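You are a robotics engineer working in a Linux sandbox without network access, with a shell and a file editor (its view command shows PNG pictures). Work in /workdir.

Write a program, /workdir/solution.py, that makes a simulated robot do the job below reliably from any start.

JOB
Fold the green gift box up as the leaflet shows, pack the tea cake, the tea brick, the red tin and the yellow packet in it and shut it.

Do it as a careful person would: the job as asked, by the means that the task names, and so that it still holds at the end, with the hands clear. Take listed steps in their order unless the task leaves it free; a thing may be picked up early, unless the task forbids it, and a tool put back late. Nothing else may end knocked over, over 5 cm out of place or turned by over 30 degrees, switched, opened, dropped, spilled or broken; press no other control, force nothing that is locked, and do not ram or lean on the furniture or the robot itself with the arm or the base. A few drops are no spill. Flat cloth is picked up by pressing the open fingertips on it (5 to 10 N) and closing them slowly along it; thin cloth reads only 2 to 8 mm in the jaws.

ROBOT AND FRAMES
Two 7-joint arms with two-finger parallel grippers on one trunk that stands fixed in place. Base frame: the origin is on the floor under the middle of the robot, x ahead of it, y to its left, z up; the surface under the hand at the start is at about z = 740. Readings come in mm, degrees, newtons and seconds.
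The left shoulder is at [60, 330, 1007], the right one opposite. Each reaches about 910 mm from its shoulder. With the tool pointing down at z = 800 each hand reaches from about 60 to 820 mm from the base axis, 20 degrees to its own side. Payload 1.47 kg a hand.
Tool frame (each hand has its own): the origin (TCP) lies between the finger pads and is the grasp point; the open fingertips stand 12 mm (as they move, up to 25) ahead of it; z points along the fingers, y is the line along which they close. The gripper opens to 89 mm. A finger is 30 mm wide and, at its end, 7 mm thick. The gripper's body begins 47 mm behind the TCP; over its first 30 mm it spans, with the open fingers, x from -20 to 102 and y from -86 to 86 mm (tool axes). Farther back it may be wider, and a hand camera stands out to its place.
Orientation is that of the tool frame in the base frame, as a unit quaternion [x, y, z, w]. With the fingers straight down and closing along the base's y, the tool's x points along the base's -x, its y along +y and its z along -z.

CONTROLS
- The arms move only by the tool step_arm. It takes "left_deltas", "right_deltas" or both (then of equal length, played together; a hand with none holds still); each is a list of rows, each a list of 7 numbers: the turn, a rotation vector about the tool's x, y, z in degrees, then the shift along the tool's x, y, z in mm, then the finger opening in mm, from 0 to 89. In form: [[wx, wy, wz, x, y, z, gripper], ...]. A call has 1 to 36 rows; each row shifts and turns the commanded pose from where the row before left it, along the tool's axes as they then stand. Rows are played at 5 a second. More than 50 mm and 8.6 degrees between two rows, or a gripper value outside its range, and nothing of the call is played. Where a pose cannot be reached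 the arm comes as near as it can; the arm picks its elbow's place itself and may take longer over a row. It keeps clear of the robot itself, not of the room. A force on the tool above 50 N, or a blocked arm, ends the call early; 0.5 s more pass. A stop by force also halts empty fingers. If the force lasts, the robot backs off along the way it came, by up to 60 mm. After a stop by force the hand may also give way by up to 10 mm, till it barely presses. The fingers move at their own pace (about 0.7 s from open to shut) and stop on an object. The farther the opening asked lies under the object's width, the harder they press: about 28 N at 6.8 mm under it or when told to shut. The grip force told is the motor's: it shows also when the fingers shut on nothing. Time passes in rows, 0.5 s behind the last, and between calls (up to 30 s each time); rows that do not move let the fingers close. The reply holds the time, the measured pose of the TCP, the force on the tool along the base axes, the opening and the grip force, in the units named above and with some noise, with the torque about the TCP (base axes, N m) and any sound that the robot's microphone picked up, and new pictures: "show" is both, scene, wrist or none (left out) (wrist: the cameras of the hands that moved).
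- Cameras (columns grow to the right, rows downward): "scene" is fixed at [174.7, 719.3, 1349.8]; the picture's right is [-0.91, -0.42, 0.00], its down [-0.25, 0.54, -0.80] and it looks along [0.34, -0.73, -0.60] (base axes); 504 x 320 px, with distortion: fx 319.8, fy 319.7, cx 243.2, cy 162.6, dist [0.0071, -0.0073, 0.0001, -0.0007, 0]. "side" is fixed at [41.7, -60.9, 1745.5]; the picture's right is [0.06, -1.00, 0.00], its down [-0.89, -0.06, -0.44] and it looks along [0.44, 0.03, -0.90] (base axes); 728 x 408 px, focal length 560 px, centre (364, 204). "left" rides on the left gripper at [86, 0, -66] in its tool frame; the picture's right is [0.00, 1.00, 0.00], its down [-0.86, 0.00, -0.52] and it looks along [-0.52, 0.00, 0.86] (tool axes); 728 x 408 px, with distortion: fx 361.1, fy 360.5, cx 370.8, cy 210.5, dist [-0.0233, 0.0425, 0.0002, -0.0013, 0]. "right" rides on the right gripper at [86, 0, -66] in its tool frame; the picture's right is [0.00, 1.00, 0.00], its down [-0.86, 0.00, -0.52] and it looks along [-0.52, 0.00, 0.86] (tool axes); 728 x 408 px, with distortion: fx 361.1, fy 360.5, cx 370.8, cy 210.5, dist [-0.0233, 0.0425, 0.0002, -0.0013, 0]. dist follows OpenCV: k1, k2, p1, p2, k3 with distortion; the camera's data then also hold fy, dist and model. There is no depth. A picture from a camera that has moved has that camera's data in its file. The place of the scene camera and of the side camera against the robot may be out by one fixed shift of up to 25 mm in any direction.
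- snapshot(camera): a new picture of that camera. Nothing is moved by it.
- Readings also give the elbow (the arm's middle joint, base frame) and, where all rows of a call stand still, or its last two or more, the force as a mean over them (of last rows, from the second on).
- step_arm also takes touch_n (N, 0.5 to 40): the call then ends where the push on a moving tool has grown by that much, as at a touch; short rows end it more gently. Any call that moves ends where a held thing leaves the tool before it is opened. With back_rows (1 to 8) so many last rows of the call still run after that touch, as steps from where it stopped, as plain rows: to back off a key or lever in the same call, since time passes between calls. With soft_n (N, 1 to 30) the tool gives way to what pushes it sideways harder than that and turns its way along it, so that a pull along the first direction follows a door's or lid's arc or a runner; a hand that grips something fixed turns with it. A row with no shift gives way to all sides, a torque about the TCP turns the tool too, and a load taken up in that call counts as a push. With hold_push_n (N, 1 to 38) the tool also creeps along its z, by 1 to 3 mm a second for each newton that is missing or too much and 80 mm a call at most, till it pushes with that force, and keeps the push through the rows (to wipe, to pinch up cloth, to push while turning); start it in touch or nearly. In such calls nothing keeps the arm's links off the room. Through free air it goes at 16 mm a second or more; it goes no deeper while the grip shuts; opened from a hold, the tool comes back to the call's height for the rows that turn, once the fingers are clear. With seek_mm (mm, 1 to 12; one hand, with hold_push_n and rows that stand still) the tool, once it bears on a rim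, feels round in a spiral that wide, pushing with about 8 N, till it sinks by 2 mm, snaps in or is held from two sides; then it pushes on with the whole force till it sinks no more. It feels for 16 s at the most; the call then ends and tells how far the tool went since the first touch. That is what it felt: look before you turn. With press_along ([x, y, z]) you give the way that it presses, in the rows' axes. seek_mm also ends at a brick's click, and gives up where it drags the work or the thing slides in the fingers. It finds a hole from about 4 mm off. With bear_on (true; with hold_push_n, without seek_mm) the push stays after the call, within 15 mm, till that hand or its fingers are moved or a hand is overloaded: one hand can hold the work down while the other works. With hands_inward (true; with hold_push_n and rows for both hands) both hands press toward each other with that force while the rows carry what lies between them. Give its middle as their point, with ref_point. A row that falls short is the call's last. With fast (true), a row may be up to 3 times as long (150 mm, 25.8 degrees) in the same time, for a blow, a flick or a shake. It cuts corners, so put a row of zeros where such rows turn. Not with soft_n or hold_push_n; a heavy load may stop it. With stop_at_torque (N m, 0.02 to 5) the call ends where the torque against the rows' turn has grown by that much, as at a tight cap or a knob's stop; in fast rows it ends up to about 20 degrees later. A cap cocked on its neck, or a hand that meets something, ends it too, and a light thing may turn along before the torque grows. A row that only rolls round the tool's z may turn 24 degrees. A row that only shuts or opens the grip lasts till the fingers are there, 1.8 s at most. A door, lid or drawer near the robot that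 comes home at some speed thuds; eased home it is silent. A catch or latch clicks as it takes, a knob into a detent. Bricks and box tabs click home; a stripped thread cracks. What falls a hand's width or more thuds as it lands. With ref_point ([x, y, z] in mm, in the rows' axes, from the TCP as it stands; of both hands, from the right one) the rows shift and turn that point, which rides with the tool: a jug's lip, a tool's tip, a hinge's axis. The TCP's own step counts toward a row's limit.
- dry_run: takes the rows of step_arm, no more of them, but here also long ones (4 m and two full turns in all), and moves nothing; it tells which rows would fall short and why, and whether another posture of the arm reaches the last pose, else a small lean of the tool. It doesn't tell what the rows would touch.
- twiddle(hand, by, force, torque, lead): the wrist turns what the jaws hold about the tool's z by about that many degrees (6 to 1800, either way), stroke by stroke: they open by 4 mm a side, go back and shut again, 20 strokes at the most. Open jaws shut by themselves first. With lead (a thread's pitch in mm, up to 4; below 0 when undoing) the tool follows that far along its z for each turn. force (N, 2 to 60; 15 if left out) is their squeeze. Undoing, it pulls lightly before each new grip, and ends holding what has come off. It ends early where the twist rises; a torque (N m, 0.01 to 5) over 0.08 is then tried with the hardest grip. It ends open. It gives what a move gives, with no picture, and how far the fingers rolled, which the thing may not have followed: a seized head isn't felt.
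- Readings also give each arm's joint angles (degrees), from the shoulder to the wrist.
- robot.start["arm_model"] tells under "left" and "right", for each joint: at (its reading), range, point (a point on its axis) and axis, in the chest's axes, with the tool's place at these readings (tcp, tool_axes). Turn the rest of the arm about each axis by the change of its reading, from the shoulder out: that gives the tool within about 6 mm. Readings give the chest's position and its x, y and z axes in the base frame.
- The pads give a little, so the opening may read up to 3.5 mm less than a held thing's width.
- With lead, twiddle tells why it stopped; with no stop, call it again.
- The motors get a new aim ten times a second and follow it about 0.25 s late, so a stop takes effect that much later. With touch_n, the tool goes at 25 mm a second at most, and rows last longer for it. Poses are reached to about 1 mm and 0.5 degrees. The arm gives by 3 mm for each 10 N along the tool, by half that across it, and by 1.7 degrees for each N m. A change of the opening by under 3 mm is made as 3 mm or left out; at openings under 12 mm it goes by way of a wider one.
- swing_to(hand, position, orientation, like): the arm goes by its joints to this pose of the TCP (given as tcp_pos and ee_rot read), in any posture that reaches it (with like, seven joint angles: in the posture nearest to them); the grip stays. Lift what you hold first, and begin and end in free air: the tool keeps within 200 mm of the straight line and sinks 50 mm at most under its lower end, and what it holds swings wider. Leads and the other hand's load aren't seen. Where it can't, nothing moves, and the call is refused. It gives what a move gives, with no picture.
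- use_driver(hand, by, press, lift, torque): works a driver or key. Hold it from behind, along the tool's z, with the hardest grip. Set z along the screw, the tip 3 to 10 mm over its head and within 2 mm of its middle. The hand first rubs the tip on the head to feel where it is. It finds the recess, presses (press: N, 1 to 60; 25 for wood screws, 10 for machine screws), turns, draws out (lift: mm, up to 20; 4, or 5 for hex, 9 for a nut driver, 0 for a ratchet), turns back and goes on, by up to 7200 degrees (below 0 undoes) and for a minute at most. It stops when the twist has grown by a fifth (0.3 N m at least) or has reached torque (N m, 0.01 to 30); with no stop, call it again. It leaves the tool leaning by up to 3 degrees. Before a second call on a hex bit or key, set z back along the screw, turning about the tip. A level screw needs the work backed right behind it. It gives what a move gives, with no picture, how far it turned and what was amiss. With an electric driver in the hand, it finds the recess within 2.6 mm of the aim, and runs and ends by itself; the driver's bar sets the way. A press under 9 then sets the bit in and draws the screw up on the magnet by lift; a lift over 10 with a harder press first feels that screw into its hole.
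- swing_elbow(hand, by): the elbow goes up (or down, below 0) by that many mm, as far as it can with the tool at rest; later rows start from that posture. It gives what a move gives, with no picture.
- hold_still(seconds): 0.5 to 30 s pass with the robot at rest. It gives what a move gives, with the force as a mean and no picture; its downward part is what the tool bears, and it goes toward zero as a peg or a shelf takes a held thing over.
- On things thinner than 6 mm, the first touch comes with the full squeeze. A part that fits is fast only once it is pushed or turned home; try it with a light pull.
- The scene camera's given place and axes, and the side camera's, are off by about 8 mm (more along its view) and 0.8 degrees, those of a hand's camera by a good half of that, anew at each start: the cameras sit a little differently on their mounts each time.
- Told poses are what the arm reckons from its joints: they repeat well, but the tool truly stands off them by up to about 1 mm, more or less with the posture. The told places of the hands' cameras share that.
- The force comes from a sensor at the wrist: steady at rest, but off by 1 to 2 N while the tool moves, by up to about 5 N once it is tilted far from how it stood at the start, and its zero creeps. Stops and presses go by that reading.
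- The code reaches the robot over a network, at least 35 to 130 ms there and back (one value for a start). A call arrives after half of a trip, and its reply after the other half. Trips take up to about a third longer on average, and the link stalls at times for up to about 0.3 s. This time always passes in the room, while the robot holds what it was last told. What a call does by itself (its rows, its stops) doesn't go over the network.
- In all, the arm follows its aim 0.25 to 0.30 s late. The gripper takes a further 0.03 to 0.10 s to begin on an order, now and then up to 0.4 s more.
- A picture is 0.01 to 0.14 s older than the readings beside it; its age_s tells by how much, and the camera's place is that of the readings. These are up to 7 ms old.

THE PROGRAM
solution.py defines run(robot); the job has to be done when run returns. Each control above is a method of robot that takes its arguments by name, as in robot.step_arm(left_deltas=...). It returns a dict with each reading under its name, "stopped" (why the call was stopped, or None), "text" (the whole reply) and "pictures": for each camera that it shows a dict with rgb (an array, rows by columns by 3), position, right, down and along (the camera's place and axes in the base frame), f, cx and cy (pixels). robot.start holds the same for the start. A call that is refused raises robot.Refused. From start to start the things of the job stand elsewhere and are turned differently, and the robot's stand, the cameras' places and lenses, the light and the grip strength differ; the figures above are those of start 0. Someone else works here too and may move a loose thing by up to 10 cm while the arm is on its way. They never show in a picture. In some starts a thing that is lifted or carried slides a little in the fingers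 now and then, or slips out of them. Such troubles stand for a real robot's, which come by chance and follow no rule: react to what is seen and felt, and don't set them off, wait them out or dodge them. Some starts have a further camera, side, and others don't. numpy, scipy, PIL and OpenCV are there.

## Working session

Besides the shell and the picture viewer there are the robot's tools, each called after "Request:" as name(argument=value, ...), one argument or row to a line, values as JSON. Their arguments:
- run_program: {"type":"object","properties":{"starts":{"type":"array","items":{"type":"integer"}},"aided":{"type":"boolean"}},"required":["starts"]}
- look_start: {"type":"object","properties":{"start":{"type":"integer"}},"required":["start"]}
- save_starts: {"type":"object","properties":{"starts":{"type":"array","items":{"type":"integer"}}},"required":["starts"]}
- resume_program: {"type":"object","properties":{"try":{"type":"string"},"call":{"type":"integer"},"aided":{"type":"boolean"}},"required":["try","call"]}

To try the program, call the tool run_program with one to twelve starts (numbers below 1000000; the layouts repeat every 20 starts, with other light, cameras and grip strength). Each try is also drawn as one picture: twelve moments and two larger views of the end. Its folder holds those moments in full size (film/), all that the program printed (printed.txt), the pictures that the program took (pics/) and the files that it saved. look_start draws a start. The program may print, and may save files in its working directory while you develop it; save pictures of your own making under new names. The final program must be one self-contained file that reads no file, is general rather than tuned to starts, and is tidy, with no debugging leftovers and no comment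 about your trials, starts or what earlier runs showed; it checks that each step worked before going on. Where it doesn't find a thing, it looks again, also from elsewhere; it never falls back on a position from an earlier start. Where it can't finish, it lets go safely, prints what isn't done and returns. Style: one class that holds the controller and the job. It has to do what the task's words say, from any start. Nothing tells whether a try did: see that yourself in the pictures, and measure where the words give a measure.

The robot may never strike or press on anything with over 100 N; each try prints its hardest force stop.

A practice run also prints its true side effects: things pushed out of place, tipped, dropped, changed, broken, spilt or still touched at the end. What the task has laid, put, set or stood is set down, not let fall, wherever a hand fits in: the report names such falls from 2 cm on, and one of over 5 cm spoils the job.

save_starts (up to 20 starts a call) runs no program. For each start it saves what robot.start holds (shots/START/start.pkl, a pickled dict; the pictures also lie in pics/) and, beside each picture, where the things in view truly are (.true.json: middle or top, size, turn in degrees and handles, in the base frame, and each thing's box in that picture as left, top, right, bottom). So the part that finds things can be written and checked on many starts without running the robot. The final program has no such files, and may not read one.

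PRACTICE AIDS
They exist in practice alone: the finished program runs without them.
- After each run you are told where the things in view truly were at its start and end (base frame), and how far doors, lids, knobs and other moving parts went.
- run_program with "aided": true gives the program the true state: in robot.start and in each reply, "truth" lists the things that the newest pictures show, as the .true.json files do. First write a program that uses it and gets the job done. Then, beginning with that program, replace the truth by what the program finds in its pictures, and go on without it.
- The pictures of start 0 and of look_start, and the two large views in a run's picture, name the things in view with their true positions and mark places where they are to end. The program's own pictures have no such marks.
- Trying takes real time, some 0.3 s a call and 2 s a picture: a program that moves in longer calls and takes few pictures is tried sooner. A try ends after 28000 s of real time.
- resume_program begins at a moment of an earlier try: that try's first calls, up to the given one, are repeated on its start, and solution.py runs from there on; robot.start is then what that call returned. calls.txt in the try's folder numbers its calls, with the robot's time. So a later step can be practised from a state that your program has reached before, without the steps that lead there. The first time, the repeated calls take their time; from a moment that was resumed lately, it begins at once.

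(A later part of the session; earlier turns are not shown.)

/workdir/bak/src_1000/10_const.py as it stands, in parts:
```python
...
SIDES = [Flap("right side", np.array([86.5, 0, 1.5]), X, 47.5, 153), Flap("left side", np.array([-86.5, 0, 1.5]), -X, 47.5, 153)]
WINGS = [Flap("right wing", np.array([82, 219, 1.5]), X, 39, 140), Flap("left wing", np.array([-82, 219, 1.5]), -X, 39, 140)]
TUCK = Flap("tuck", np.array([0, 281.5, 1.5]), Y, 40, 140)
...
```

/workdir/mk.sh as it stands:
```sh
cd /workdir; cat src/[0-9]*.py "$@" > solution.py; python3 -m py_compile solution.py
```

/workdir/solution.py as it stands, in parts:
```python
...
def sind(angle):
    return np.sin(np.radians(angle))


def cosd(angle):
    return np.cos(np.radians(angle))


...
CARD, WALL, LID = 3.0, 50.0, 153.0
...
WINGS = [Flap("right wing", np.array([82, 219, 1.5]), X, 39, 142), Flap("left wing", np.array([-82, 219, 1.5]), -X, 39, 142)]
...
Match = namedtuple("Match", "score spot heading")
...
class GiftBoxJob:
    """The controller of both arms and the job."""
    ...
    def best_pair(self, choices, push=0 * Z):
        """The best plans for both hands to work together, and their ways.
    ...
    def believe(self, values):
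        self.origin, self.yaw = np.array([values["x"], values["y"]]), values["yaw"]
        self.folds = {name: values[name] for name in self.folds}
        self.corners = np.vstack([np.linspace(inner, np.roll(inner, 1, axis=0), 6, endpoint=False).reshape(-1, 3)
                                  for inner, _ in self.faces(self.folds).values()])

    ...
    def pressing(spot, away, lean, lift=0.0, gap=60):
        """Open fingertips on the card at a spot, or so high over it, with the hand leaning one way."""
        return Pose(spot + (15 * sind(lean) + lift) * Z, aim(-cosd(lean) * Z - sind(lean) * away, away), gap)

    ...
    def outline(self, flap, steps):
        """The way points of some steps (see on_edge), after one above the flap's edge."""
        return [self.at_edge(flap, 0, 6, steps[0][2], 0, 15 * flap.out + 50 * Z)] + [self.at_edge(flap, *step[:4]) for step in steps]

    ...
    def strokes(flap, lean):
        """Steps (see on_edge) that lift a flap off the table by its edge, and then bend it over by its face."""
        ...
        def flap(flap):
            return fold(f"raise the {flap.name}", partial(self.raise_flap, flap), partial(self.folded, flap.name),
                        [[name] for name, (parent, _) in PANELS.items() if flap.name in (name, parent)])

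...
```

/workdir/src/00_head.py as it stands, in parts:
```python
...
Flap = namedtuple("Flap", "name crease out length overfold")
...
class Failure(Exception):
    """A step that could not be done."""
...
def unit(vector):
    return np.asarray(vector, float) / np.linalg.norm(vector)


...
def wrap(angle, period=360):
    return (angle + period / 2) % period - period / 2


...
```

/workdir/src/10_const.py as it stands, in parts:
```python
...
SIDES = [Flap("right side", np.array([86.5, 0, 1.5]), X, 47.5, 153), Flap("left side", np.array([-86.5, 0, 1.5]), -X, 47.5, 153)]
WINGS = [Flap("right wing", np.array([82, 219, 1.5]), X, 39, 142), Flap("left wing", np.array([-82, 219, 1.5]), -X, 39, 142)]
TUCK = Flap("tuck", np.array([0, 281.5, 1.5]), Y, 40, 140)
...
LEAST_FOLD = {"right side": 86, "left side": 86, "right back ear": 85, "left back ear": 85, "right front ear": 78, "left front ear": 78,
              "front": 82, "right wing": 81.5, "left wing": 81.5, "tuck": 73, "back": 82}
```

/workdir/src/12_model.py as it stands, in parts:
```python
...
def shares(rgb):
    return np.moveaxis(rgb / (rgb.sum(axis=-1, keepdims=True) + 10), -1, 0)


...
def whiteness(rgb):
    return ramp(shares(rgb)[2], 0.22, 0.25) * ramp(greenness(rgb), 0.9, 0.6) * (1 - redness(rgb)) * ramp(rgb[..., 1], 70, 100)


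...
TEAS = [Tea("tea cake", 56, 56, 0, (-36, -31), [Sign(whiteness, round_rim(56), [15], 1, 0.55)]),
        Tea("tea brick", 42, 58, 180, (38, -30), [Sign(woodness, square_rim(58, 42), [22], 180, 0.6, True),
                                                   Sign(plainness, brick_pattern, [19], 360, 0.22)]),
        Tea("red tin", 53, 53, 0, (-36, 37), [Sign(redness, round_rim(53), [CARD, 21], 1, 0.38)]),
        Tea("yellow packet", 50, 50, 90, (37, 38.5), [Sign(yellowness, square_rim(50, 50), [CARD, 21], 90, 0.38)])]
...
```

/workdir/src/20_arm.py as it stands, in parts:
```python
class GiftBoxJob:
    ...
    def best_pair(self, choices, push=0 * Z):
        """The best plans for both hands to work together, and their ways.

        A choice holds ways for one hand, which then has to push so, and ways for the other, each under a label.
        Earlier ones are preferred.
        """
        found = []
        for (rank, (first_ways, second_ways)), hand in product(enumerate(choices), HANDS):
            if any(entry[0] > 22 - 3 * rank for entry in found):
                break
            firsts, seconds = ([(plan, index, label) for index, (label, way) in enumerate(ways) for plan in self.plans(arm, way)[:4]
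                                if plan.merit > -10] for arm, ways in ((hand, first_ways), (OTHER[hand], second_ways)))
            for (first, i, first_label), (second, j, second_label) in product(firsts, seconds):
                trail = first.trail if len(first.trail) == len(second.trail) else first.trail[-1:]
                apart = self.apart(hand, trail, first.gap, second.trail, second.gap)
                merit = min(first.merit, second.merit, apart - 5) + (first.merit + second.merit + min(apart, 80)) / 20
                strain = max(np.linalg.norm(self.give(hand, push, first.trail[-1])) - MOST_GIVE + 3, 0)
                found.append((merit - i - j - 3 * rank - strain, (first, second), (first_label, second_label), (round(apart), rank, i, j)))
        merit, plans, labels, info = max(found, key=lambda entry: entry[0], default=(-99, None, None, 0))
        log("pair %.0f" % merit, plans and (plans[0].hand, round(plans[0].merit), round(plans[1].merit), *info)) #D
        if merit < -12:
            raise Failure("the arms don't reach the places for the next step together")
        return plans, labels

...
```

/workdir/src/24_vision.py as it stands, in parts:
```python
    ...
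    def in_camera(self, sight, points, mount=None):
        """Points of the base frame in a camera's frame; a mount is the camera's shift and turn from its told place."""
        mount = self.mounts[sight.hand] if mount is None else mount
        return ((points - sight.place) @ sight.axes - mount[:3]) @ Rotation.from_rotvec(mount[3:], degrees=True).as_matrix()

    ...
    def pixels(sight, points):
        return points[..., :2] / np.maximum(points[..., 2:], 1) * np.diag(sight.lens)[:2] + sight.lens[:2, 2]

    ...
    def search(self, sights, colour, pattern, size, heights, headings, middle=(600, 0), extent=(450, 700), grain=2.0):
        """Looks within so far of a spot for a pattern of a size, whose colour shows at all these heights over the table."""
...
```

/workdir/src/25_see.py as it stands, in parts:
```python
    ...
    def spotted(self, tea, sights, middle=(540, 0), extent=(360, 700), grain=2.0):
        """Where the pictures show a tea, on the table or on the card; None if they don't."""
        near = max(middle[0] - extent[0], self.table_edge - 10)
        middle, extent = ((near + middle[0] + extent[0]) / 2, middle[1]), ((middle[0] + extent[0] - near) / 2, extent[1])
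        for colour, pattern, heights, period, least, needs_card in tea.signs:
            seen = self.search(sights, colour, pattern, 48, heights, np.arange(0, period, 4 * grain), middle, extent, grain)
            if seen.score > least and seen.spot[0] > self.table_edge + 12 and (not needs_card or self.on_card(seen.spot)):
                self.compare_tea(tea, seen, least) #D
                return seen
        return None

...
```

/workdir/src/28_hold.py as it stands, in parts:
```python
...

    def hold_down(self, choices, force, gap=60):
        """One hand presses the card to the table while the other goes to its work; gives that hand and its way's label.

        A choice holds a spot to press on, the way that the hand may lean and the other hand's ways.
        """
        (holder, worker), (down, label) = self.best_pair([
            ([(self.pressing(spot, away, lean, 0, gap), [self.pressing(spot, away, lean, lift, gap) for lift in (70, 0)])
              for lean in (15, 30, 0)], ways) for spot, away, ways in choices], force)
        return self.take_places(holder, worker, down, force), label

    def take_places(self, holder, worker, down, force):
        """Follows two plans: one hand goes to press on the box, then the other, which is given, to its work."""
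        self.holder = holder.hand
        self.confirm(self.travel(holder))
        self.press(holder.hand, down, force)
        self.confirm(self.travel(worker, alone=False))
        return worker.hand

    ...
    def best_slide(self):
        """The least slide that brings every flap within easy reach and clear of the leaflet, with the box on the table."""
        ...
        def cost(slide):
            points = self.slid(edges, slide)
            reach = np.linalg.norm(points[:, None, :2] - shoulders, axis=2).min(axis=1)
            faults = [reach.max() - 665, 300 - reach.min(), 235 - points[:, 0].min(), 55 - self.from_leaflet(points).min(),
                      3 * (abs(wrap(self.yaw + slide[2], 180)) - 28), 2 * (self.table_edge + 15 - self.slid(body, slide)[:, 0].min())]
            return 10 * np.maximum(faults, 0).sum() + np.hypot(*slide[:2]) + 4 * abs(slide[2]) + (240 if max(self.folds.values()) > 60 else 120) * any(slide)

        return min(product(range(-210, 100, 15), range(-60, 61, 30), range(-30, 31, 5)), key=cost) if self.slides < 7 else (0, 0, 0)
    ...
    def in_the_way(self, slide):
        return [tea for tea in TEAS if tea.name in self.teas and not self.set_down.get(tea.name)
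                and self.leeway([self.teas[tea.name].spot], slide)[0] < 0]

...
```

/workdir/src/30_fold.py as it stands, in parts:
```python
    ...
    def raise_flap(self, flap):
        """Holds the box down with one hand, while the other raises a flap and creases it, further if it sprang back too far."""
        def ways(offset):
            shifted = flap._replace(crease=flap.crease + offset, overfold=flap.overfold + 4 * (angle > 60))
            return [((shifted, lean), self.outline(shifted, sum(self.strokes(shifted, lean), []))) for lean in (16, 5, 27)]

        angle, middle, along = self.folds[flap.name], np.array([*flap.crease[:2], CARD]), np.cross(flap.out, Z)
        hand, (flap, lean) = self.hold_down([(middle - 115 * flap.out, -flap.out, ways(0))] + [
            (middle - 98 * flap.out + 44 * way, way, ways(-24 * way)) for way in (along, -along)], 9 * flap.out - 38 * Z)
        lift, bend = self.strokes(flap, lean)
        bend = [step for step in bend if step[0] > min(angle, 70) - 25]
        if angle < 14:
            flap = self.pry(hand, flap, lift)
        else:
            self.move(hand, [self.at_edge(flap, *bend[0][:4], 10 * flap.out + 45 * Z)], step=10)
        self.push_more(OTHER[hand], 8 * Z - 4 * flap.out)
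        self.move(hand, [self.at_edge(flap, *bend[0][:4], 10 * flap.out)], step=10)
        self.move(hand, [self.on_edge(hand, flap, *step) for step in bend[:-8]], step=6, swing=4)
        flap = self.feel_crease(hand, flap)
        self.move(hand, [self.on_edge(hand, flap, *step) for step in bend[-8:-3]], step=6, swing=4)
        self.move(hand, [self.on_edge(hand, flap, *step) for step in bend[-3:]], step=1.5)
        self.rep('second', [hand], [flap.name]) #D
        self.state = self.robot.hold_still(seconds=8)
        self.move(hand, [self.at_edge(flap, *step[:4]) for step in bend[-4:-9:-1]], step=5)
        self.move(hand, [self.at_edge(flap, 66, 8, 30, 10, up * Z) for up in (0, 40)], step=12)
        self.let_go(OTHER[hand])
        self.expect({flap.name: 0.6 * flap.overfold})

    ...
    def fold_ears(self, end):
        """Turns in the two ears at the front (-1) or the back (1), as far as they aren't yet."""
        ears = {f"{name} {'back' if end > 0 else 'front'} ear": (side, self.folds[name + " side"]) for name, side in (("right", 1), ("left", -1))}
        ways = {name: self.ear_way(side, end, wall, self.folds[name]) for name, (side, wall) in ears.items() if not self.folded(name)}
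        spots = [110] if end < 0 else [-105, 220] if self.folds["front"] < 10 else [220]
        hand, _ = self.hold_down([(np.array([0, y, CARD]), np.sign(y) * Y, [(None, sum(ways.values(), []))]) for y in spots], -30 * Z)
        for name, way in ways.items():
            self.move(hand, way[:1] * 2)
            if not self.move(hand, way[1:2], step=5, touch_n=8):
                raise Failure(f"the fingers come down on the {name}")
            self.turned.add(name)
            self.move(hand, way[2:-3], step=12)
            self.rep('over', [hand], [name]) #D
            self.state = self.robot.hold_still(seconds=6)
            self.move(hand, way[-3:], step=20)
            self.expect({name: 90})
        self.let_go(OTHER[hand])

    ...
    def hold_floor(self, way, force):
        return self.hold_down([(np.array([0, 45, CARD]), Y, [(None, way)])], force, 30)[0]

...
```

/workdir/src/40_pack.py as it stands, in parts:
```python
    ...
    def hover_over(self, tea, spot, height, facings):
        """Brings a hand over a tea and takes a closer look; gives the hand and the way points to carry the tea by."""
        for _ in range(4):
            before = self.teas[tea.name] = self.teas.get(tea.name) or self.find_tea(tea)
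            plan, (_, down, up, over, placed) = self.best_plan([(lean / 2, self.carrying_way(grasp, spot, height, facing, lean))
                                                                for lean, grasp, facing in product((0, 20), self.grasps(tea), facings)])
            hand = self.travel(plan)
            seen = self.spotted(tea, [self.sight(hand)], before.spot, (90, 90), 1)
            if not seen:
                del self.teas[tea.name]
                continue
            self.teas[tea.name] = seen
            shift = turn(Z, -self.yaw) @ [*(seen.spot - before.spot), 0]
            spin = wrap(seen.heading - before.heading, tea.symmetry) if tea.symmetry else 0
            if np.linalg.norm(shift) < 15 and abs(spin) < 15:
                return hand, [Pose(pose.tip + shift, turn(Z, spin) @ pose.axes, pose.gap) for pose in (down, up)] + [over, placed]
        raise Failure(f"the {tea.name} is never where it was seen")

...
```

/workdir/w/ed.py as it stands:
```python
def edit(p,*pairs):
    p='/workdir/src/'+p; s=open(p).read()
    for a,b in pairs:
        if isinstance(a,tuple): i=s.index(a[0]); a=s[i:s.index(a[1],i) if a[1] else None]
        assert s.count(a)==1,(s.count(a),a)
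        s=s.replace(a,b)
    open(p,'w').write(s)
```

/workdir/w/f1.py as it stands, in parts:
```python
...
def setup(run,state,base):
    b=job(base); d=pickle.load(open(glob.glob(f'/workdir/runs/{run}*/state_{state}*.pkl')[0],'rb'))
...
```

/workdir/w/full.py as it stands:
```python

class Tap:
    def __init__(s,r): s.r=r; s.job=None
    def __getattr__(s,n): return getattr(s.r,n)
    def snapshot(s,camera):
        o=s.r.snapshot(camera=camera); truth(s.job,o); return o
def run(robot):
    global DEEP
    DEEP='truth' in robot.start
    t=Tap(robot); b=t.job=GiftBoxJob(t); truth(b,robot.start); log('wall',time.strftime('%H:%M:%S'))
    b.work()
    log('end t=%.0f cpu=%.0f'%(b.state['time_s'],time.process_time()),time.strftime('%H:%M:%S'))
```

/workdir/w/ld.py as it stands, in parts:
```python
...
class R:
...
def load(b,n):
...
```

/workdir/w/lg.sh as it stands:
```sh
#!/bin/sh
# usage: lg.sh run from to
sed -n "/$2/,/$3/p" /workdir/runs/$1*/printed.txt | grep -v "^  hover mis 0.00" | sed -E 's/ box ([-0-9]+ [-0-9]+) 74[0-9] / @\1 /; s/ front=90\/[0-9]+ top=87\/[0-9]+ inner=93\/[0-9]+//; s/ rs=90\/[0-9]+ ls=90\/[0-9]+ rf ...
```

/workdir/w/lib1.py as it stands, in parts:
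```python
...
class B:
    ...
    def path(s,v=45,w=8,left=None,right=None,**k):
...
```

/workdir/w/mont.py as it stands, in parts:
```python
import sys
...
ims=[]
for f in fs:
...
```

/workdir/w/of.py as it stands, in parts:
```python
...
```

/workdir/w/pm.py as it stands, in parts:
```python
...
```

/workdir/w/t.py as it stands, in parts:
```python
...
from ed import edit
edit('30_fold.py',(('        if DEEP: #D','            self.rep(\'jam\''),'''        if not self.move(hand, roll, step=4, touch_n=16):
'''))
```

```bash
cd /workdir; w/lg.sh 076_start112 "== raise the right wing" "== raise the left wing" | head -50; python3 w/of.py 076 | tail -14 | cut -c1-200
```

```text
== raise the right wing t=605 cpu=106
pair 12 ('left', 22, 22, 31, 1, 0, 0)
 press l [-11.9 175.7 5.6] F[-4.5 -2.2 29.5] g63.9 @488 -15 -162 0
 edge r [ 97.7 243.7 2.4] F[6.6 0.9 4.9] g47.9 @488 -15 -162 0
 preload r [ 97. 244. 2.] F[11.3 2.9 1. ] g49.0 @488 -15 -162 0
 preload r [ 96.7 244. 1.8] F[13.6 2.3 2.3] g49.3 @488 -15 -162 0
 preload r [ 96.4 243.9 1.8] F[15.9 1.9 4. ] g50.0 @488 -15 -162 0
 first r [ 76.2 242.2 33.3] F[0.2 0.4 0.3] g50.7 rw=0 @488 -15 -162 0
 laden [0.2 0.4 0.3] [-0.2 0.3 0.5]
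 edge r [ 95.5 242.9 2.9] F[3.6 0.2 6.1] g47.6 @488 -15 -162 0
 edge r [ 94.9 242.9 2.6] F[ 7.4 -0.4 6.9] g48.3 @488 -15 -162 0
 preload r [ 94.3 242.9 2.2] F[11.9 1. 2.5] g49.0 @488 -15 -162 0
 preload r [ 93.9 242.9 2. ] F[15.1 1.2 3.8] g49.6 @488 -15 -162 0
 preload r [ 93.7 242.9 1.7] F[15.8 1.1 4.6] g49.6 @488 -15 -162 0
 first r [ 71.4 242. 33.7] F[0.2 0.2 0.2] g50.7 rw=6 @488 -15 -161 0
 laden [-0. 0.2 0.2] [0. 0. 0.2]
 edge r [ 92.8 242.8 2.7] F[ 2.3 -0.3 4. ] g47.3 @488 -15 -161 0
 edge r [ 91.6 243. 2.3] F[ 7.4 -0.1 6.6] g48.3 @488 -15 -161 0
 preload r [ 91. 242.7 2. ] F[11.9 0.7 3. ] g49.3 @488 -15 -161 0
 preload r [ 90.4 242.9 1.8] F[15.7 0.9 3.7] g49.6 @488 -15 -161 0
 preload r [ 90. 243. 1.6] F[17.9 0.5 5.2] g50.3 @488 -15 -161 0
 first r [ 71.2 243.1 32.4] F[8.1 1.4 3. ] g52.0 rw=54 @487 -15 -160 0
 laden [7.8 1.4 2.8] [0.1 0.4 0. ]
 foot 10.4 3.1 r [ 63.4 243.7 6.6] F[10.4 1.1 1.7] g25.5 rw=78 @487 -15 -160 0
 second r [ 43.8 242.4 23.2] F[ 4.3 -1.5 2.6] g18.0 rw=139 @487 -15 -160 0
 look mis 0.003 vs truth -0.6 -0.4 0.4 vs last -1.7 -0.5 2.7 rbe=88/88 lbe=92/92 rw=81/83
 tea cake 0.77 [-4. -5.] 
 red tin 0.75 [-5. -4.] 
== raise the right wing t=736 cpu=120
pair 11 ('left', 20, 22, 46, 1, 1, 0)
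 press l [-12.4 175.6 9.3] F[-4.5 -1.7 29.2] g63.6 @487 -15 -160 0
 foot 5.1 0.3 r [ 72.1 243.8 6.5] F[ 5.1 -0.7 0. ] g25.2 rw=82 @487 -15 -160 0
 foot 9.4 -0.5 r [ 70.9 243.9 6.8] F[9.4 0.7 2.8] g25.8 rw=93 @487 -15 -160 0
 second r [ 49.6 243.8 20.8] F[ 3. -0.4 2.5] g17.7 rw=148 @487 -15 -160 0
 look mis 0.002 vs truth -1.0 -0.6 0.5 vs last -0.4 -0.2 0.1 rbe=88/88 lbe=92/92 rw=88/89
== raise the left wing t=823 cpu=133
start102 rs:146>91(90) ls:147>90(88) rw:139>139(82) lw:141>84(82) tuck:141>85(82)
start103 rs:148>90(90) ls:146>90(90) rw:141>84(84) lw:141>141(84) tuck:141>84(80)
start104 rs:147>89(88) ls:144>88(88) rw:140>83(82) lw:142>142(86) tuck:147>88(86)
start105 rs:146>88(87) ls:145>145(90) rw:144>86(85) lw:143>86(86) tuck:141>84(81)
start106 rs:148>91(91) ls:145>89(89) rw:143>85(85) lw:144>144(86) tuck:142>84(83)
start109 rs:150>92(90) ls:144>144(88) rw:142>84(85) lw:140>84(85) tuck:141>84(82)
start110 rs:148>90(89) ls:145>145(88) rw:140>83(84) lw:143>86(86) tuck:139>82(81)
start111 rs:147>90(89) ls:146>90(90) rw:140>84(83) lw:145>145(88) tuck:143>85(83)
start112 rs:147>89(88) ls:145>89(89) rw:139>83(81) rw:148>89(88) lw:141>141(84) tuck:143>85(84)
start115 rs:148>91(90) ls:146>91(91) rw:146>87(86) lw:143>143(86) tuck:142>85(83)
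start116 rs:147>90(89) ls:146>90(90) rw:139>83(82) lw:142>142(85) tuck:144>87(85)
start119 rs:144>87(86) ls:153>92(91) rw:141>141(84) lw:142>85(85) tuck:141>84(82)
```

```bash
cd /workdir; w/lg.sh 076_start115 "== raise the right wing" "== raise the left wing" | grep -v -E "preload|tea|tin|packet" | cut -c1-130 | head -70;  w/lg.sh 076_start112 "== pack the tea cake" "== pack the tea brick" | cut -c1-130 | head -30
```

```text
== raise the right wing t=604 cpu=99
pair 13 ('left', 22, 22, 31, 1, 0, 0)
 press l [-11.6 175.9 5.5] F[-3.7 -2.2 30.1] g66.0 @535 25 -171 0
 edge r [ 97. 242.8 2.7] F[ 7. -0.7 5.9] g48.5 @535 25 -171 0
 first r [ 73.8 243.6 33.2] F[ 0.1 -0.1 0. ] g51.1 rw=0 @534 25 -170 0
 laden [0. 0.1 0. ] [ 0.2 0.1 -0.2]
 edge r [ 94. 243.1 2.9] F[3.6 0.1 5.8] g48.5 @534 25 -170 0
 edge r [ 92.9 242.9 2.7] F[8.3 0. 8.3] g49.7 @534 25 -170 0
 first r [ 70. 243.1 33.8] F[ 0.3 0.2 -0.1] g51.1 rw=0 @534 25 -169 0
 laden [0.1 0.2 0. ] [ 0. 0.3 -0.1]
 edge r [ 90.7 242.8 2.9] F[ 3.6 -0.3 5.7] g48.0 @533 24 -169 0
 edge r [ 89.5 242.6 2.7] F[8.9 0.6 8.2] g49.7 @533 24 -169 0
 first r [ 64.5 243. 33.6] F[0.2 0.1 0.2] g50.4 rw=0 @532 24 -167 0
 laden [0.1 0.2 0. ] [0. 0.2 0.1]
Trouble while trying to raise the right wing: the right wing slips off the finger.
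 look mis 0.002 vs truth -0.6 0.8 -0.2 vs last -2.1 -2.7 3.8 rbe=91/92 lbe=92/92
== raise the right wing t=710 cpu=112
pair 11 ('left', 21, 22, 47, 1, 1, 0)
 press l [-11.4 176.4 9.4] F[-3.6 -2.8 29.2] g64.8 @533 23 -167 0
 edge r [ 96.8 242.6 3.5] F[ 7.1 -0.2 7.6] g48.5 @533 23 -167 0
 first r [ 75.8 244.2 34. ] F[ 0.2 -0. 0.1] g51.1 rw=1 @532 22 -166 0
 laden [ 0.2 -0.2 0.1] [0. 0. 0.2]
 edge r [ 95.2 243. 3.9] F[3.6 0.5 6.5] g48.0 @532 22 -166 0
 edge r [ 92.8 242.8 3.6] F[ 7.2 -0.1 8.3] g49.2 @532 22 -166 0
 first r [ 72.3 244. 33.6] F[0.1 0.2 0. ] g50.9 rw=1 @532 22 -165 0
 laden [0.1 0.2 0.3] [0. 0.1 0.3]
 edge r [ 91.4 242.8 3.8] F[4.1 0.4 6.9] g48.5 @532 22 -166 0
 edge r [ 89.9 242.6 3.3] F[8.4 0.8 8.8] g49.2 @532 22 -166 0
 first r [ 66.1 244. 34.1] F[0.1 0.2 0.1] g51.1 rw=0 @530 22 -164 0
 laden [0.1 0.1 0.3] [-0.1 -0.1 0.1]
Trouble while trying to raise the right wing: the right wing slips off the finger.
 look mis 0.002 vs truth -1.3 0.7 0.4 vs last -1.7 -2.1 3.6 rbe=91/91 lbe=92/92
== raise the right wing t=815 cpu=127
pair 7 ('left', 18, 18, 31, 1, 0, 0)
 press l [-12.6 175.1 5.7] F[-4.7 -3.1 29.4] g66.0 @532 21 -164 0
 edge r [ 96.5 243.2 2.7] F[7.4 0.2 7.4] g49.2 @532 21 -164 0
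 first r [ 74.9 242.8 33.8] F[-0.2 0.1 0. ] g50.9 rw=0 @531 21 -163 0
 laden [-0.1 0. 0. ] [-0.1 -0.1 -0.1]
 edge r [ 94.2 243.1 3. ] F[ 4. -0.3 6.1] g48.0 @531 21 -163 0
 edge r [ 93.6 243.1 2.6] F[ 8.6 -1.2 8.4] g49.2 @531 21 -163 0
 first r [ 70.2 244. 33.6] F[-0.2 0.2 -0.2] g51.1 rw=0 @531 20 -162 0
 laden [-0.3 -0. -0.2] [-0.2 -0.4 0.1]
 edge r [ 91. 243.5 3.1] F[ 3.2 -0.3 5.4] g48.0 @531 20 -162 0
 edge r [ 89.9 243.6 2.8] F[7.3 0.1 7.2] g49.2 @531 20 -162 0
 first r [ 64.7 243.8 33.7] F[-0.5 -0.2 -0.1] g50.9 rw=1 @530 20 -160 0
 laden [-0.2 -0. -0.2] [-0.1 -0.3 -0.1]
Trouble while trying to raise the right wing: the right wing slips off the finger.
 look mis 0.001 vs truth -1.1 0.6 -0.1 vs last -0.8 -2.1 3.5 rbe=91/91 lbe=92/92
== raise the right wing t=922 cpu=142
pair 7 ('right', 24, 24, 15, 2, 1, 0)
 hover mis 0.015 vs truth 0.3 0.5 -0.3 vs last 1.4 -0.0 -0.2
 press r [-11.9 261.5 9.1] F[-1.2 -2.5 38.4] g66.0 @531 19 -160 0
 edge l [ 96.6 195.8 3.7] F[ 5.9 -0.5 6.4] g48.5 @531 19 -160 0
 first l [ 81.5 190.7 24.7] F[14.8 -2.9 2. ] g54.7 rw=29 @544 25 -163 0
 laden [14.8 -3.3 2.4] [0. 0. 0.]
 foot 4.9 -5.3 l [ 65.6 194.5 7.6] F[4.9 0.3 1.1] g24.5 rw=77 @544 25 -163 0
 foot 7.4 -5.7 l [ 64.9 194.4 7.6] F[ 7.4 -0. 1.5] g25.2 rw=78 @545 25 -163 0
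 foot 10.5 -5.9 l [ 64.4 194.6 7.3] F[10.5 -2.7 2.5] g25.9 rw=78 @545 25 -163 0
 second l [ 42.7 195.5 22.1] F[ 4.4 -0.2 2.4] g18.0 rw=146 @545 25 -163 0
 look mis 0.002 vs truth -1.2 -0.0 0.5 vs last 13.9 6.4 -2.4 rbe=91/91 lbe=92/92 rw=86/87
== raise the left wing t=1012 cpu=155
== pack the tea cake t=1009 cpu=155
 tea cake 0.78 [-4. -5.] 
Trouble while trying to pack the tea cake: the tea cake is never where it was seen.
 look mis 0.002 vs truth 0.5 -0.2 -0.2 vs last 0.4 0.2 -0.0 tuck=84/85 rbe=90/88 lbe=93/92 rw=87/88 lw=85/84
 red tin 0.75 [-5. -4.] 
== pack the tea cake t=1126 cpu=178
 tea cake 0.79 [-4. -5.] 
 grip l [ -29.8 -270.6 3.5] F[-0.1 -0.1 -0.5] g54.7 @489 -15 -161 0
 down l [-36.5 -30.3 4. ] F[-0.4 0. -0.3] g54.7 @489 -15 -161 0
 look mis 0.003 vs truth 0.4 -0.2 0.7 vs last -0.1 -0.1 -0.1 tuck=84/85 rbe=89/88 lbe=93/92 rw=88/88 lw=84/84
== pack the tea brick t=1174 cpu=189
```

```bash
cd /workdir; python3 - <<'E'
import re,glob,collections
st=collections.defaultdict(lambda:[0,0])
for d in sorted(glob.glob('/workdir/runs/07[36]*')):
    t=open(d+'/printed.txt').read()
    for sec in t.split('== ')[1:]:
        name=sec.split(' t=')[0]
        m=re.search(r"pair \S+ \('(\w+)', -?\d+, -?\d+, -?\d+, (\d), (\d), (\d)",sec)
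        L=re.findall(r'laden \[(.*?)\] \[(.*?)\]',sec)
        if not m or not L: continue
        import numpy as np
        ok=[np.linalg.norm(np.array(a.split(),float)-np.array(b.split(),float))>1.2 for a,b in L]
        k=(name.split()[-1] if 'raise' in name else 'front', min(int(m[2]),1))
        st[k][0]+=sum(ok); st[k][1]+=len(ok)
        if len(ok)>1: print(d[-12:],name,m[2],len(ok),ok[-1],end=' | ')
print()
for k in sorted(st): print(k,st[k])
E
python3 w/pm.py 076_start112 1005 1140
```

```text
/073_start82 raise the left wing 2 3 True | /073_start88 raise the right wing 1 2 True | /073_start88 raise the left wing 2 2 True | /073_start92 raise the right wing 1 2 True | 076_start102 raise the left wing 2 2 True | 076_start104 raise the right wing 1 2 True | 076_start106 raise the right wing 1 2 True | 076_start109 raise the right side 2 2 True | 076_start111 raise the right wing 1 3 True | 076_start112 raise the right wing 1 3 True | 076_start115 raise the right wing 1 3 False | 076_start115 raise the right wing 1 3 False | 076_start115 raise the right wing 1 3 False | 076_start116 raise the right wing 1 2 True | 
('front', 0) [np.int64(40), 40]
('side', 0) [np.int64(21), 21]
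('side', 1) [np.int64(12), 13]
('tuck', 0) [np.int64(24), 24]
('wing', 0) [np.int64(24), 24]
('wing', 1) [np.int64(23), 45]
1009.2 494_left.png
1009.4 495_right.png
1028.4 499_right.png
1043.4 506_left.png
1043.5 507_right.png
1056.4 511_right.png
1071.3 519_left.png
1071.4 520_right.png
1084.0 524_right.png
1098.7 531_left.png
1098.8 532_right.png
1111.9 536_right.png
1126.4 544_left.png
1126.5 545_right.png
1136.6 550_left.png
1136.7 551_right.png
```

```bash
cd /workdir; sh mk.sh w/full.py; cat > w/g2.py <<'E'
import os; os.environ['OMP_NUM_THREADS']='1'
from ld import *
from solution import *
import solution
solution.log=lambda *a,**k:0
def state(d,t):
    f=max([f for f in glob.glob(d+'/state_*.pkl') if float(f[-10:-4])<=t+1.5],key=lambda f:float(f[-10:-4]))
    s=pickle.load(open(f,'rb')); b=GiftBoxJob(R(int(d.split('start')[1])))
    for k in ('table','table_edge','mounts','tints','set_down','locked','turned'):
        if k in s: setattr(b,k,s[k])
    b.teas={k:Match(*v) for k,v in s['teas'].items()}; b.believe(s['belief']); b.leaflet=Match(*s['leaflet']); return b
def cases():
    for d in sorted(glob.glob('/workdir/runs/076*')+glob.glob('/workdir/runs/073_start8[0178]')+glob.glob('/workdir/runs/073_start9[3478]')):
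        seen=set()
        for sec in open(d+'/printed.txt').read().split('== ')[1:]:
            m=re.match(r"raise the (.*wing) t=(\d+).*\npair \S+ \('(\w+)', -?\d+, -?\d+, -?\d+, (\d)",sec)
            if m and m[1] not in seen and m[4]!='0': seen.add(m[1]); yield d,m[1],float(m[2])
def merit(b,flap,back,a,o,phi,leans=(15,30,0),gap=60):
    middle,along=np.array([*flap.crease[:2],CARD]),np.cross(flap.out,Z); res=[]
    for way in (along,-along):
        sh=flap._replace(crease=flap.crease-o*way); ways=[(lean,b.outline(sh,sum(b.strokes(sh,lean),[]))) for lean in (16,5,27)]
        spot,away=middle-back*flap.out+a*way,-cosd(phi)*flap.out+sind(phi)*way
        out=[]; solution.log=lambda *x,**k:out.append(x)
        try: b.best_pair([([(0,[b.pressing(spot,away,l,h,gap) for h in (70,0)]) for l in leans],ways)],9*flap.out-38*Z)
        except Failure: pass
        res.append((int(out[0][0].split()[1]),out[0][1]))
    return max(res,key=lambda r:r[0])
if __name__=='__main__':
    C=list(cases())[int(sys.argv[1])::2]
    for d,n,t in C:
        b=state(d,t); flap=[f for f in WINGS if f.name==n][0]
        print(d[-3:],n[0],'%.0f %.0f %.0f'%(*b.origin,b.yaw),*['%3d'%merit(b,flap,*p)[0] for p in eval(sys.argv[2])],flush=True)
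E
cd w; P="[(115,0,0,0),(98,44,24,90),(115,0,0,45),(115,0,0,90),(115,15,12,45),(115,15,12,90),(115,20,20,60),(128,0,0,0),(128,0,0,45)]"; (timeout 560 python3 g2.py 0 "$P" > o0 & timeout 560 python3 g2.py 1 "$P" > o1; wait); cat o0 o1
```

```text
t88 r 510 -29 204 -99  13 -99 -18 -99   3   1 -99 -99
t98 r 460 62 210 -27  20  15  -4  19  11  13 -14  17
102 r 428 -13 339   0  24  12  -6  24  15  12   7  16
104 r 512 -4 204 -99  14 -99 -17 -33   4   2 -99 -99
106 r 417 38 196  -1  19  23  -3  26  15  13   2  18
111 r 536 19 190 -37  15  11  -3  12  17  15 -39  11
112 r 488 -15 198 -53  15   0  -7   1   6   7 -54  -4
115 r 534 26 189 -31  15  12  -2  18  18  15 -33  12
116 l 504 31 205 -30  12 -18  -8  -1   9  -1 -30 -15
119 l 405 38 340 -38  14  12 -10  17   5  22 -38  12
t88 l 510 -28 206 -99  11 -29 -17 -19   4  -7 -99 -27
t98 l 460 61 211 -30  21 -16  -7   1  11   2 -28 -11
102 l 430 -13 340 -29  20  15  -7  23  10  12 -16  17
104 l 512 -3 206 -99   1 -33 -17 -22   4  -6 -99 -32
106 l 416 36 198  10  25  23  -3  27  18  15  18  26
111 l 533 17 194 -20  20   1  -9  20   9  -3 -12   5
112 l 486 -16 200  -9  18  -8 -11   9  11   7   0  -3
116 r 505 30 202 -71  16   0  -7  14   7  10 -73 -17
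119 r 402 39 338   2  14   2 -10   9   8  12   3   2
```

```bash
cd /workdir; P=runs/076_start112/pics; python3 w/mont.py w/a.png 3 0.66 0 0 0 0 $P/494_left.png $P/499_right.png $P/511_right.png $P/524_right.png $P/536_right.png $P/550_left.png
```

```text
(no output)
```

View /workdir/w/a.png

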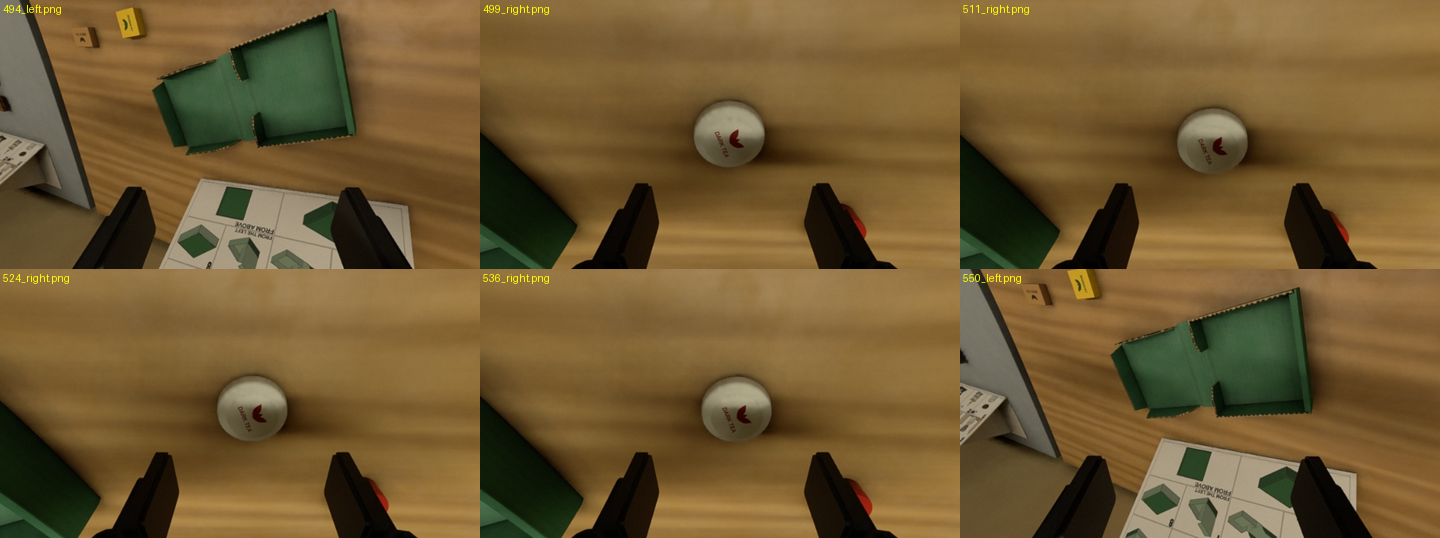

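```bash
cd /workdir/w; cat > f2.py <<'E'
from f1 import *
b=setup('076_start112','1009','076_start112'); tea=S.TEAS[0]; sp=b.teas[tea.name].spot; ims=[]
print(b.tints)
for n in (499,511,524,554):
    try: s=load(b,n)
    except: s=load(b,n+1)
    c,p,h,*_=tea.signs[0]
    m=b.search([s],c,p,48,h,[0],sp,(90,90),1); print(n,s.hand,m.score,m.spot-sp)
    u,v=b.pixels(s,b.in_camera(s,np.array([*m.spot,b.table+20]))).astype(int)
    r=s.rgb[v-80:v+80,u-80:u+80]
    print([ (r[y,x].astype(int).tolist(), round(float(S.shares(r[y,x])[2]),3)) for y,x in ((40,80),(60,110),(80,120),(110,100),(120,80),(150,80),(10,80))])
    ims.append(np.vstack([r[...,::-1].clip(0,255),255*S.whiteness(r)[...,None]*[1,1,1]]).astype('uint8'))
cv2.imwrite('a.png',np.hstack(ims))
E
ls ../runs/076_start112/pics | grep -E "^55.*png" | tr '\n' ' '; python3 f2.py
```

```text
550_left.png 551_right.png 554_left.png {'left': array([1.1, 1.1, 1. ], dtype=float32), 'right': array([0.9, 0.9, 0.8], dtype=float32)}
499 right 0.4519619941711426 [2. 2.]
[([148, 132, 100], 0.257), ([157, 138, 105], 0.257), ([77, 63, 40], 0.211), ([71, 54, 30], 0.184), ([68, 43, 16], 0.117), ([91, 61, 24], 0.133), ([94, 68, 33], 0.164)]
511 right 0.37930402159690857 [2. 2.]
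[([158, 140, 107], 0.258), ([124, 108, 79], 0.247), ([74, 58, 34], 0.194), ([70, 54, 29], 0.181), ([83, 54, 20], 0.124), ([101, 68, 28], 0.139), ([99, 70, 35], 0.164)]
524 right 0.4063117802143097 [2. 2.]
[([157, 139, 105], 0.256), ([130, 115, 84], 0.248), ([73, 58, 34], 0.195), ([76, 59, 33], 0.188), ([79, 51, 19], 0.12), ([100, 68, 28], 0.14), ([107, 79, 41], 0.172)]
554 left 0.863732635974884 [0. 1.]
[([168, 149, 113], 0.257), ([166, 146, 112], 0.259), ([151, 132, 102], 0.259), ([141, 123, 94], 0.256), ([134, 110, 76], 0.23), ([147, 107, 58], 0.182), ([75, 49, 19], 0.125)]
```

View /workdir/w/a.png

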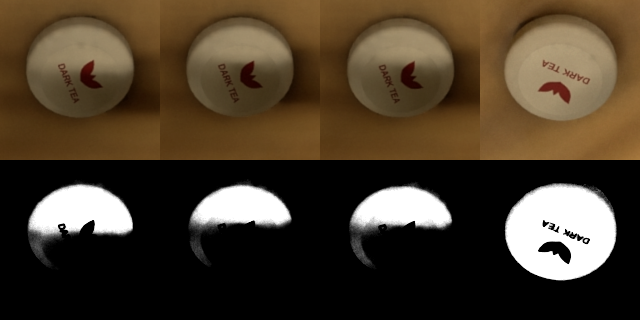

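```bash
cd /workdir; grep -h "^pair" runs/07[236]*/printed.txt | sed -E "s/pair (-?[0-9]+) \('[a-z]+', (-?[0-9]+), (-?[0-9]+), (-?[0-9]+).*/\4/" | sort -n | head -30 | tr '\n' ' '; echo; cd w; P="[(108,0,0,45),(108,12,12,45),(108,12,12,60),(100,12,12,75),(100,20,20,70),(98,22,22,90),(108,24,24,60)]"; (timeout 560 python3 g2.py 0 "$P" > o0 & timeout 560 python3 g2.py 1 "$P" > o1; wait); cat o0 o1
```

```text
pair -99 None pair -99 None pair -99 None pair -99 None 15 15 15 15 17 23 23 23 23 23 24 24 25 25 27 27 27 27 27 27 27 27 27 27 27 27 
t88 r 510 -29 204 -99 -99  -7  -8  -9   3  -2
t98 r 460 62 210  15  18  11   6  11  10  11
102 r 428 -13 339   9  23   3   2   1  11   8
104 r 512 -4 204 -99 -13  -6  -3  11   4   5
106 r 417 38 196  18  26   4   4   6   6  13
111 r 536 19 190  11  12   7   7   6  10  11
112 r 488 -15 198   0   3   2   1   7  10  11
115 r 534 26 189  11  19   7   7   7  10  11
116 l 504 31 205 -20  -4  -7 -11 -12   1  -3
119 l 405 38 340   8  17  15  -4  -1   2  22
t88 l 510 -28 206 -31 -22 -12 -15 -16  -4  -9
t98 l 460 61 211 -18  -3  -4  -5  -6   4   0
102 l 430 -13 340  10  21  11   6  10   8  11
104 l 512 -3 206 -31 -23 -11 -14 -15  -5  -6
106 l 416 36 198  21  26   5   5  14  14  19
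111 l 533 17 194  -1  16 -10 -10 -11   1  -5
112 l 486 -16 200 -10   4  -2  -2  -3   6   3
116 r 505 30 202   5  15   8   0   7   6   8
119 r 402 39 338   2   9   6   2  -1   6  12
```

```bash
cd /workdir; python3 - <<'E'
import sys; sys.path.insert(0,'/workdir/w'); from ed import edit
edit('25_see.py',('''        """Where the pictures show a tea, on the table or on the card; None if they don't."""
''','''        """Where the pictures show a tea, on the table or on the card; None if they don't.

        Shade weakens a sign, so less of it will do just where the tea is expected.
        """
'''),('''            if seen.score > least and seen.spot[0]''','''            if tea.name in self.teas and np.linalg.norm(seen.spot - self.teas[tea.name].spot) < 8:
                least *= 0.6
            if seen.score > least and seen.spot[0]'''))
edit('40_pack.py',('''                del self.teas[tea.name]
''','''                del self.teas[tea.name]
                self.failed.append(plan)
'''))
edit('28_hold.py',(('    def hold_down(','    def take_places'),'''    def hold_down(self, choices, force):
        """One hand presses the card to the table while the other goes to its work; gives that hand and its way's label.

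        A choice holds a spot to press on, the way that the hand may lean, its opening and the other hand's ways.
        """
        (holder, worker), (down, label) = self.best_pair([
            ([(self.pressing(spot, away, lean, 0, gap), [self.pressing(spot, away, lean, lift, gap) for lift in (70, 0)])
              for lean in (15, 30, 0)], ways) for spot, away, gap, ways in choices], force)
        return self.take_places(holder, worker, down, force), label

'''),
('''            return 10 * np.maximum(faults, 0).sum() + np.hypot(*slide[:2]) + 4 * abs(slide[2]) + (240 if max(self.folds.values()) > 60 else 120) * any(slide)
''','''            # The arms get in each other's way at the wings of a lid that points away from the robot.
            askew = max(np.degrees(np.arcsin(-sind(self.yaw + slide[2]))) - 10, 0)
            effort = np.hypot(*slide[:2]) + 4 * abs(slide[2]) + (240 if max(self.folds.values()) > 60 else 120) * any(slide)
            return 10 * np.maximum(faults, 0).sum() + 8 * askew + effort
'''))
edit('30_fold.py',(('        hand, (flap, lean) = self.hold_down([(middle','        lift, bend = self.strokes(flap, lean)\n        bend ='),'''        # The farther the holding hand is off the line of the push, the more the box tends to turn under it.
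        hand, (flap, lean) = self.hold_down([
            (middle - 115 * flap.out, -flap.out, 60, ways(0)),
            *((middle - 108 * flap.out + 12 * way, unit(way - flap.out), 60, ways(-12 * way)) for way in (along, -along)),
            *((middle - 92 * flap.out + 44 * way, way, 80, ways(-24 * way)) for way in (along, -along))], 9 * flap.out - 38 * Z)
'''),
("np.sign(y) * Y, [(None, sum(ways.values(), []))])","np.sign(y) * Y, 60, [(None, sum(ways.values(), []))])"),
("[(np.array([0, 45, CARD]), Y, [(None, way)])], force, 30)[0]","[(np.array([0, 45, CARD]), Y, 30, [(None, way)])], force)[0]"),
("flap.overfold + 4 * (angle > 60)","flap.overfold + 3 * (angle > 60)"))
edit('20_arm.py',('''                found.append((merit - i - j - 3 * rank - strain, (first, second), (first_label, second_label), (round(apart), rank, i, j)))
''','''                if merit - strain > -10:
                    found.append((merit - strain - i - j - 3 * rank, (first, second), (first_label, second_label), (round(apart), rank, i, j)))
'''),("        if merit < -12:\n            raise Failure(\"the arms","        if not found:\n            raise Failure(\"the arms"))
edit('10_const.py',('X, 39, 142), Flap("left wing", np.array([-82, 219, 1.5]), -X, 39, 142)]','X, 39, 140), Flap("left wing", np.array([-82, 219, 1.5]), -X, 39, 140)]'),
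('"right wing": 81.5, "left wing": 81.5','"right wing": 78, "left wing": 78'))
E
sh mk.sh w/full.py; cat w/full.py | cut -c1-200; cat > w/g3.py <<'E'
from g2 import *
class Stop(Exception): pass
def go(*a): raise Stop
for d,n,t in list(cases())[int(sys.argv[1])::2]:
    b=state(d,t); flap=[f for f in WINGS if f.name==n][0]; out=[]; solution.log=lambda *x,**k:out.append(x); b.take_places=go; t0=time.time()
    try: b.raise_flap(flap)
    except (Stop,Failure): pass
    print(d[-3:],n[0],'%.0f %.0f %.0f'%(*b.origin,b.yaw),*out[0],'%.0fs'%(time.time()-t0),flush=True)
E
cd w;  (timeout 560 python3 g3.py 0 > o0 & timeout 560 python3 g3.py 1 > o1; wait); cat o0 o1; python3 - <<'E'
from g2 import *
for d in sorted(glob.glob('/workdir/runs/076*')+glob.glob('/workdir/runs/073_start8[0178]')+glob.glob('/workdir/runs/073_start9[3478]')):
    t=float(min(glob.glob(d+'/state_*.pkl'))[-10:-4]); b=state(d,t); s=b.best_slide()
    print(int(d.split('start')[1])%20,'%.0f %.0f %.0f'%(*b.origin,wrap(b.yaw)),s,[t.name for t in b.in_the_way(s)],'| was',len(re.findall('== make room',open(d+'/printed.txt').read())))
E
```

```text
class Tap:
    def __init__(s,r): s.r=r; s.job=None
    def __getattr__(s,n): return getattr(s.r,n)
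    def snapshot(s,camera):
        o=s.r.snapshot(camera=camera); truth(s.job,o); return o
def run(robot):
    global DEEP
    DEEP='truth' in robot.start
    t=Tap(robot); b=t.job=GiftBoxJob(t); truth(b,robot.start); log('wall',time.strftime('%H:%M:%S'))
    b.work()
    log('end t=%.0f cpu=%.0f'%(b.state['time_s'],time.process_time()),time.strftime('%H:%M:%S'))
t88 r 510 -29 204 pair 3 ('left', 21, 22, 46, 3, 1, 0) 6s
t98 r 460 62 210 pair 15 ('left', 22, 24, 37, 1, 1, 0) 6s
102 r 428 -13 339 pair 20 ('right', 24, 24, 30, 1, 1, 0) 3s
104 r 512 -4 204 pair 4 ('left', 21, 22, 46, 3, 1, 0) 8s
106 r 417 38 196 pair 17 ('left', 22, 22, 37, 1, 1, 0) 3s
111 r 536 19 190 pair 6 ('right', 22, 9, 37, 2, 1, 0) 9s
112 r 488 -15 198 pair 5 ('left', 21, 22, 25, 3, 0, 0) 8s
115 r 534 26 189 pair 13 ('right', 22, 23, 22, 2, 1, 0) 5s
116 l 504 31 205 pair -1 ('left', 21, 13, 46, 4, 1, 0) 7s
119 l 405 38 340 pair 14 ('left', 23, 19, 19, 1, 1, 0) 5s
t88 l 510 -28 206 pair -1 ('left', 19, 17, 46, 4, 1, 0) 6s
t98 l 460 61 211 pair 9 ('left', 20, 19, 46, 4, 1, 0) 8s
102 l 430 -13 340 pair 18 ('left', 23, 23, 23, 1, 1, 0) 4s
104 l 512 -3 206 pair -12 ('left', 17, 5, 46, 4, 1, 0) 6s
106 l 416 36 198 pair 20 ('left', 24, 24, 37, 2, 1, 0) 3s
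111 l 533 17 194 pair 10 ('left', 24, 24, 26, 2, 1, 0) 5s
112 l 486 -16 200 pair 6 ('left', 21, 20, 46, 4, 1, 0) 6s
116 r 505 30 202 pair 12 ('left', 22, 24, 37, 1, 1, 0) 8s
119 r 402 39 338 pair 6 ('right', 24, 12, 37, 1, 1, 0) 6s
0 442 84 -177 (-15, 0, -15) [] | was 1
1 549 59 164 (-30, 0, 0) [] | was 1
7 526 161 169 (0, 0, 0) [] | was 0
8 556 -14 -157 (-45, 30, -10) [] | was 2
13 369 63 179 (0, 0, 0) [] | was 0
14 484 17 142 (15, 0, 20) ['tea brick'] | was 3
17 443 173 167 (30, 0, 0) ['tea brick'] | was 2
18 456 59 -148 (0, 0, -20) ['tea brick'] | was 1
2 429 -11 -21 (0, 0, 0) [] | was 0
3 448 24 177 (0, 0, 0) [] | was 0
4 624 -5 -158 (-120, 0, -10) ['yellow packet'] | was 2
5 579 104 174 (-45, 0, 0) [] | was 1
6 349 91 -165 (75, -60, -5) [] | was 2
9 487 139 172 (0, 0, 0) [] | was 0
10 506 77 174 (0, 0, 0) [] | was 0
11 639 15 -173 (-120, 0, 0) [] | was 1
12 528 -16 -163 (-30, 0, -5) ['yellow packet'] | was 1
15 567 26 -174 (-45, 0, 0) [] | was 2
16 572 29 -159 (-60, 0, -15) ['tea brick'] | was 2
19 413 21 -21 (0, 0, 10) [] | was 1
```

```bash
cd /workdir; sed "s/^    b.work()$/    of=(134,137,140,134)[int(np.sum(robot.start['pictures']['left']['rgb'][::40,::40],dtype=int))%4]; WINGS[:]=[w._replace(overfold=of) for w in WINGS]; LEAST_FOLD.update({'right wing':of-62,'left wing':of-62}); log('overfold',of)\n    b.work()/" w/full.py > w/exp.py; tail -4 w/exp.py | cut -c1-150; sh mk.sh w/exp.py
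```

```text
    t=Tap(robot); b=t.job=GiftBoxJob(t); truth(b,robot.start); log('wall',time.strftime('%H:%M:%S'))
    of=(134,137,140,134)[int(np.sum(robot.start['pictures']['left']['rgb'][::40,::40],dtype=int))%4]; WINGS[:]=[w._replace(overfold=of) for w in WINGS
    b.work()
    log('end t=%.0f cpu=%.0f'%(b.state['time_s'],time.process_time()),time.strftime('%H:%M:%S'))
```

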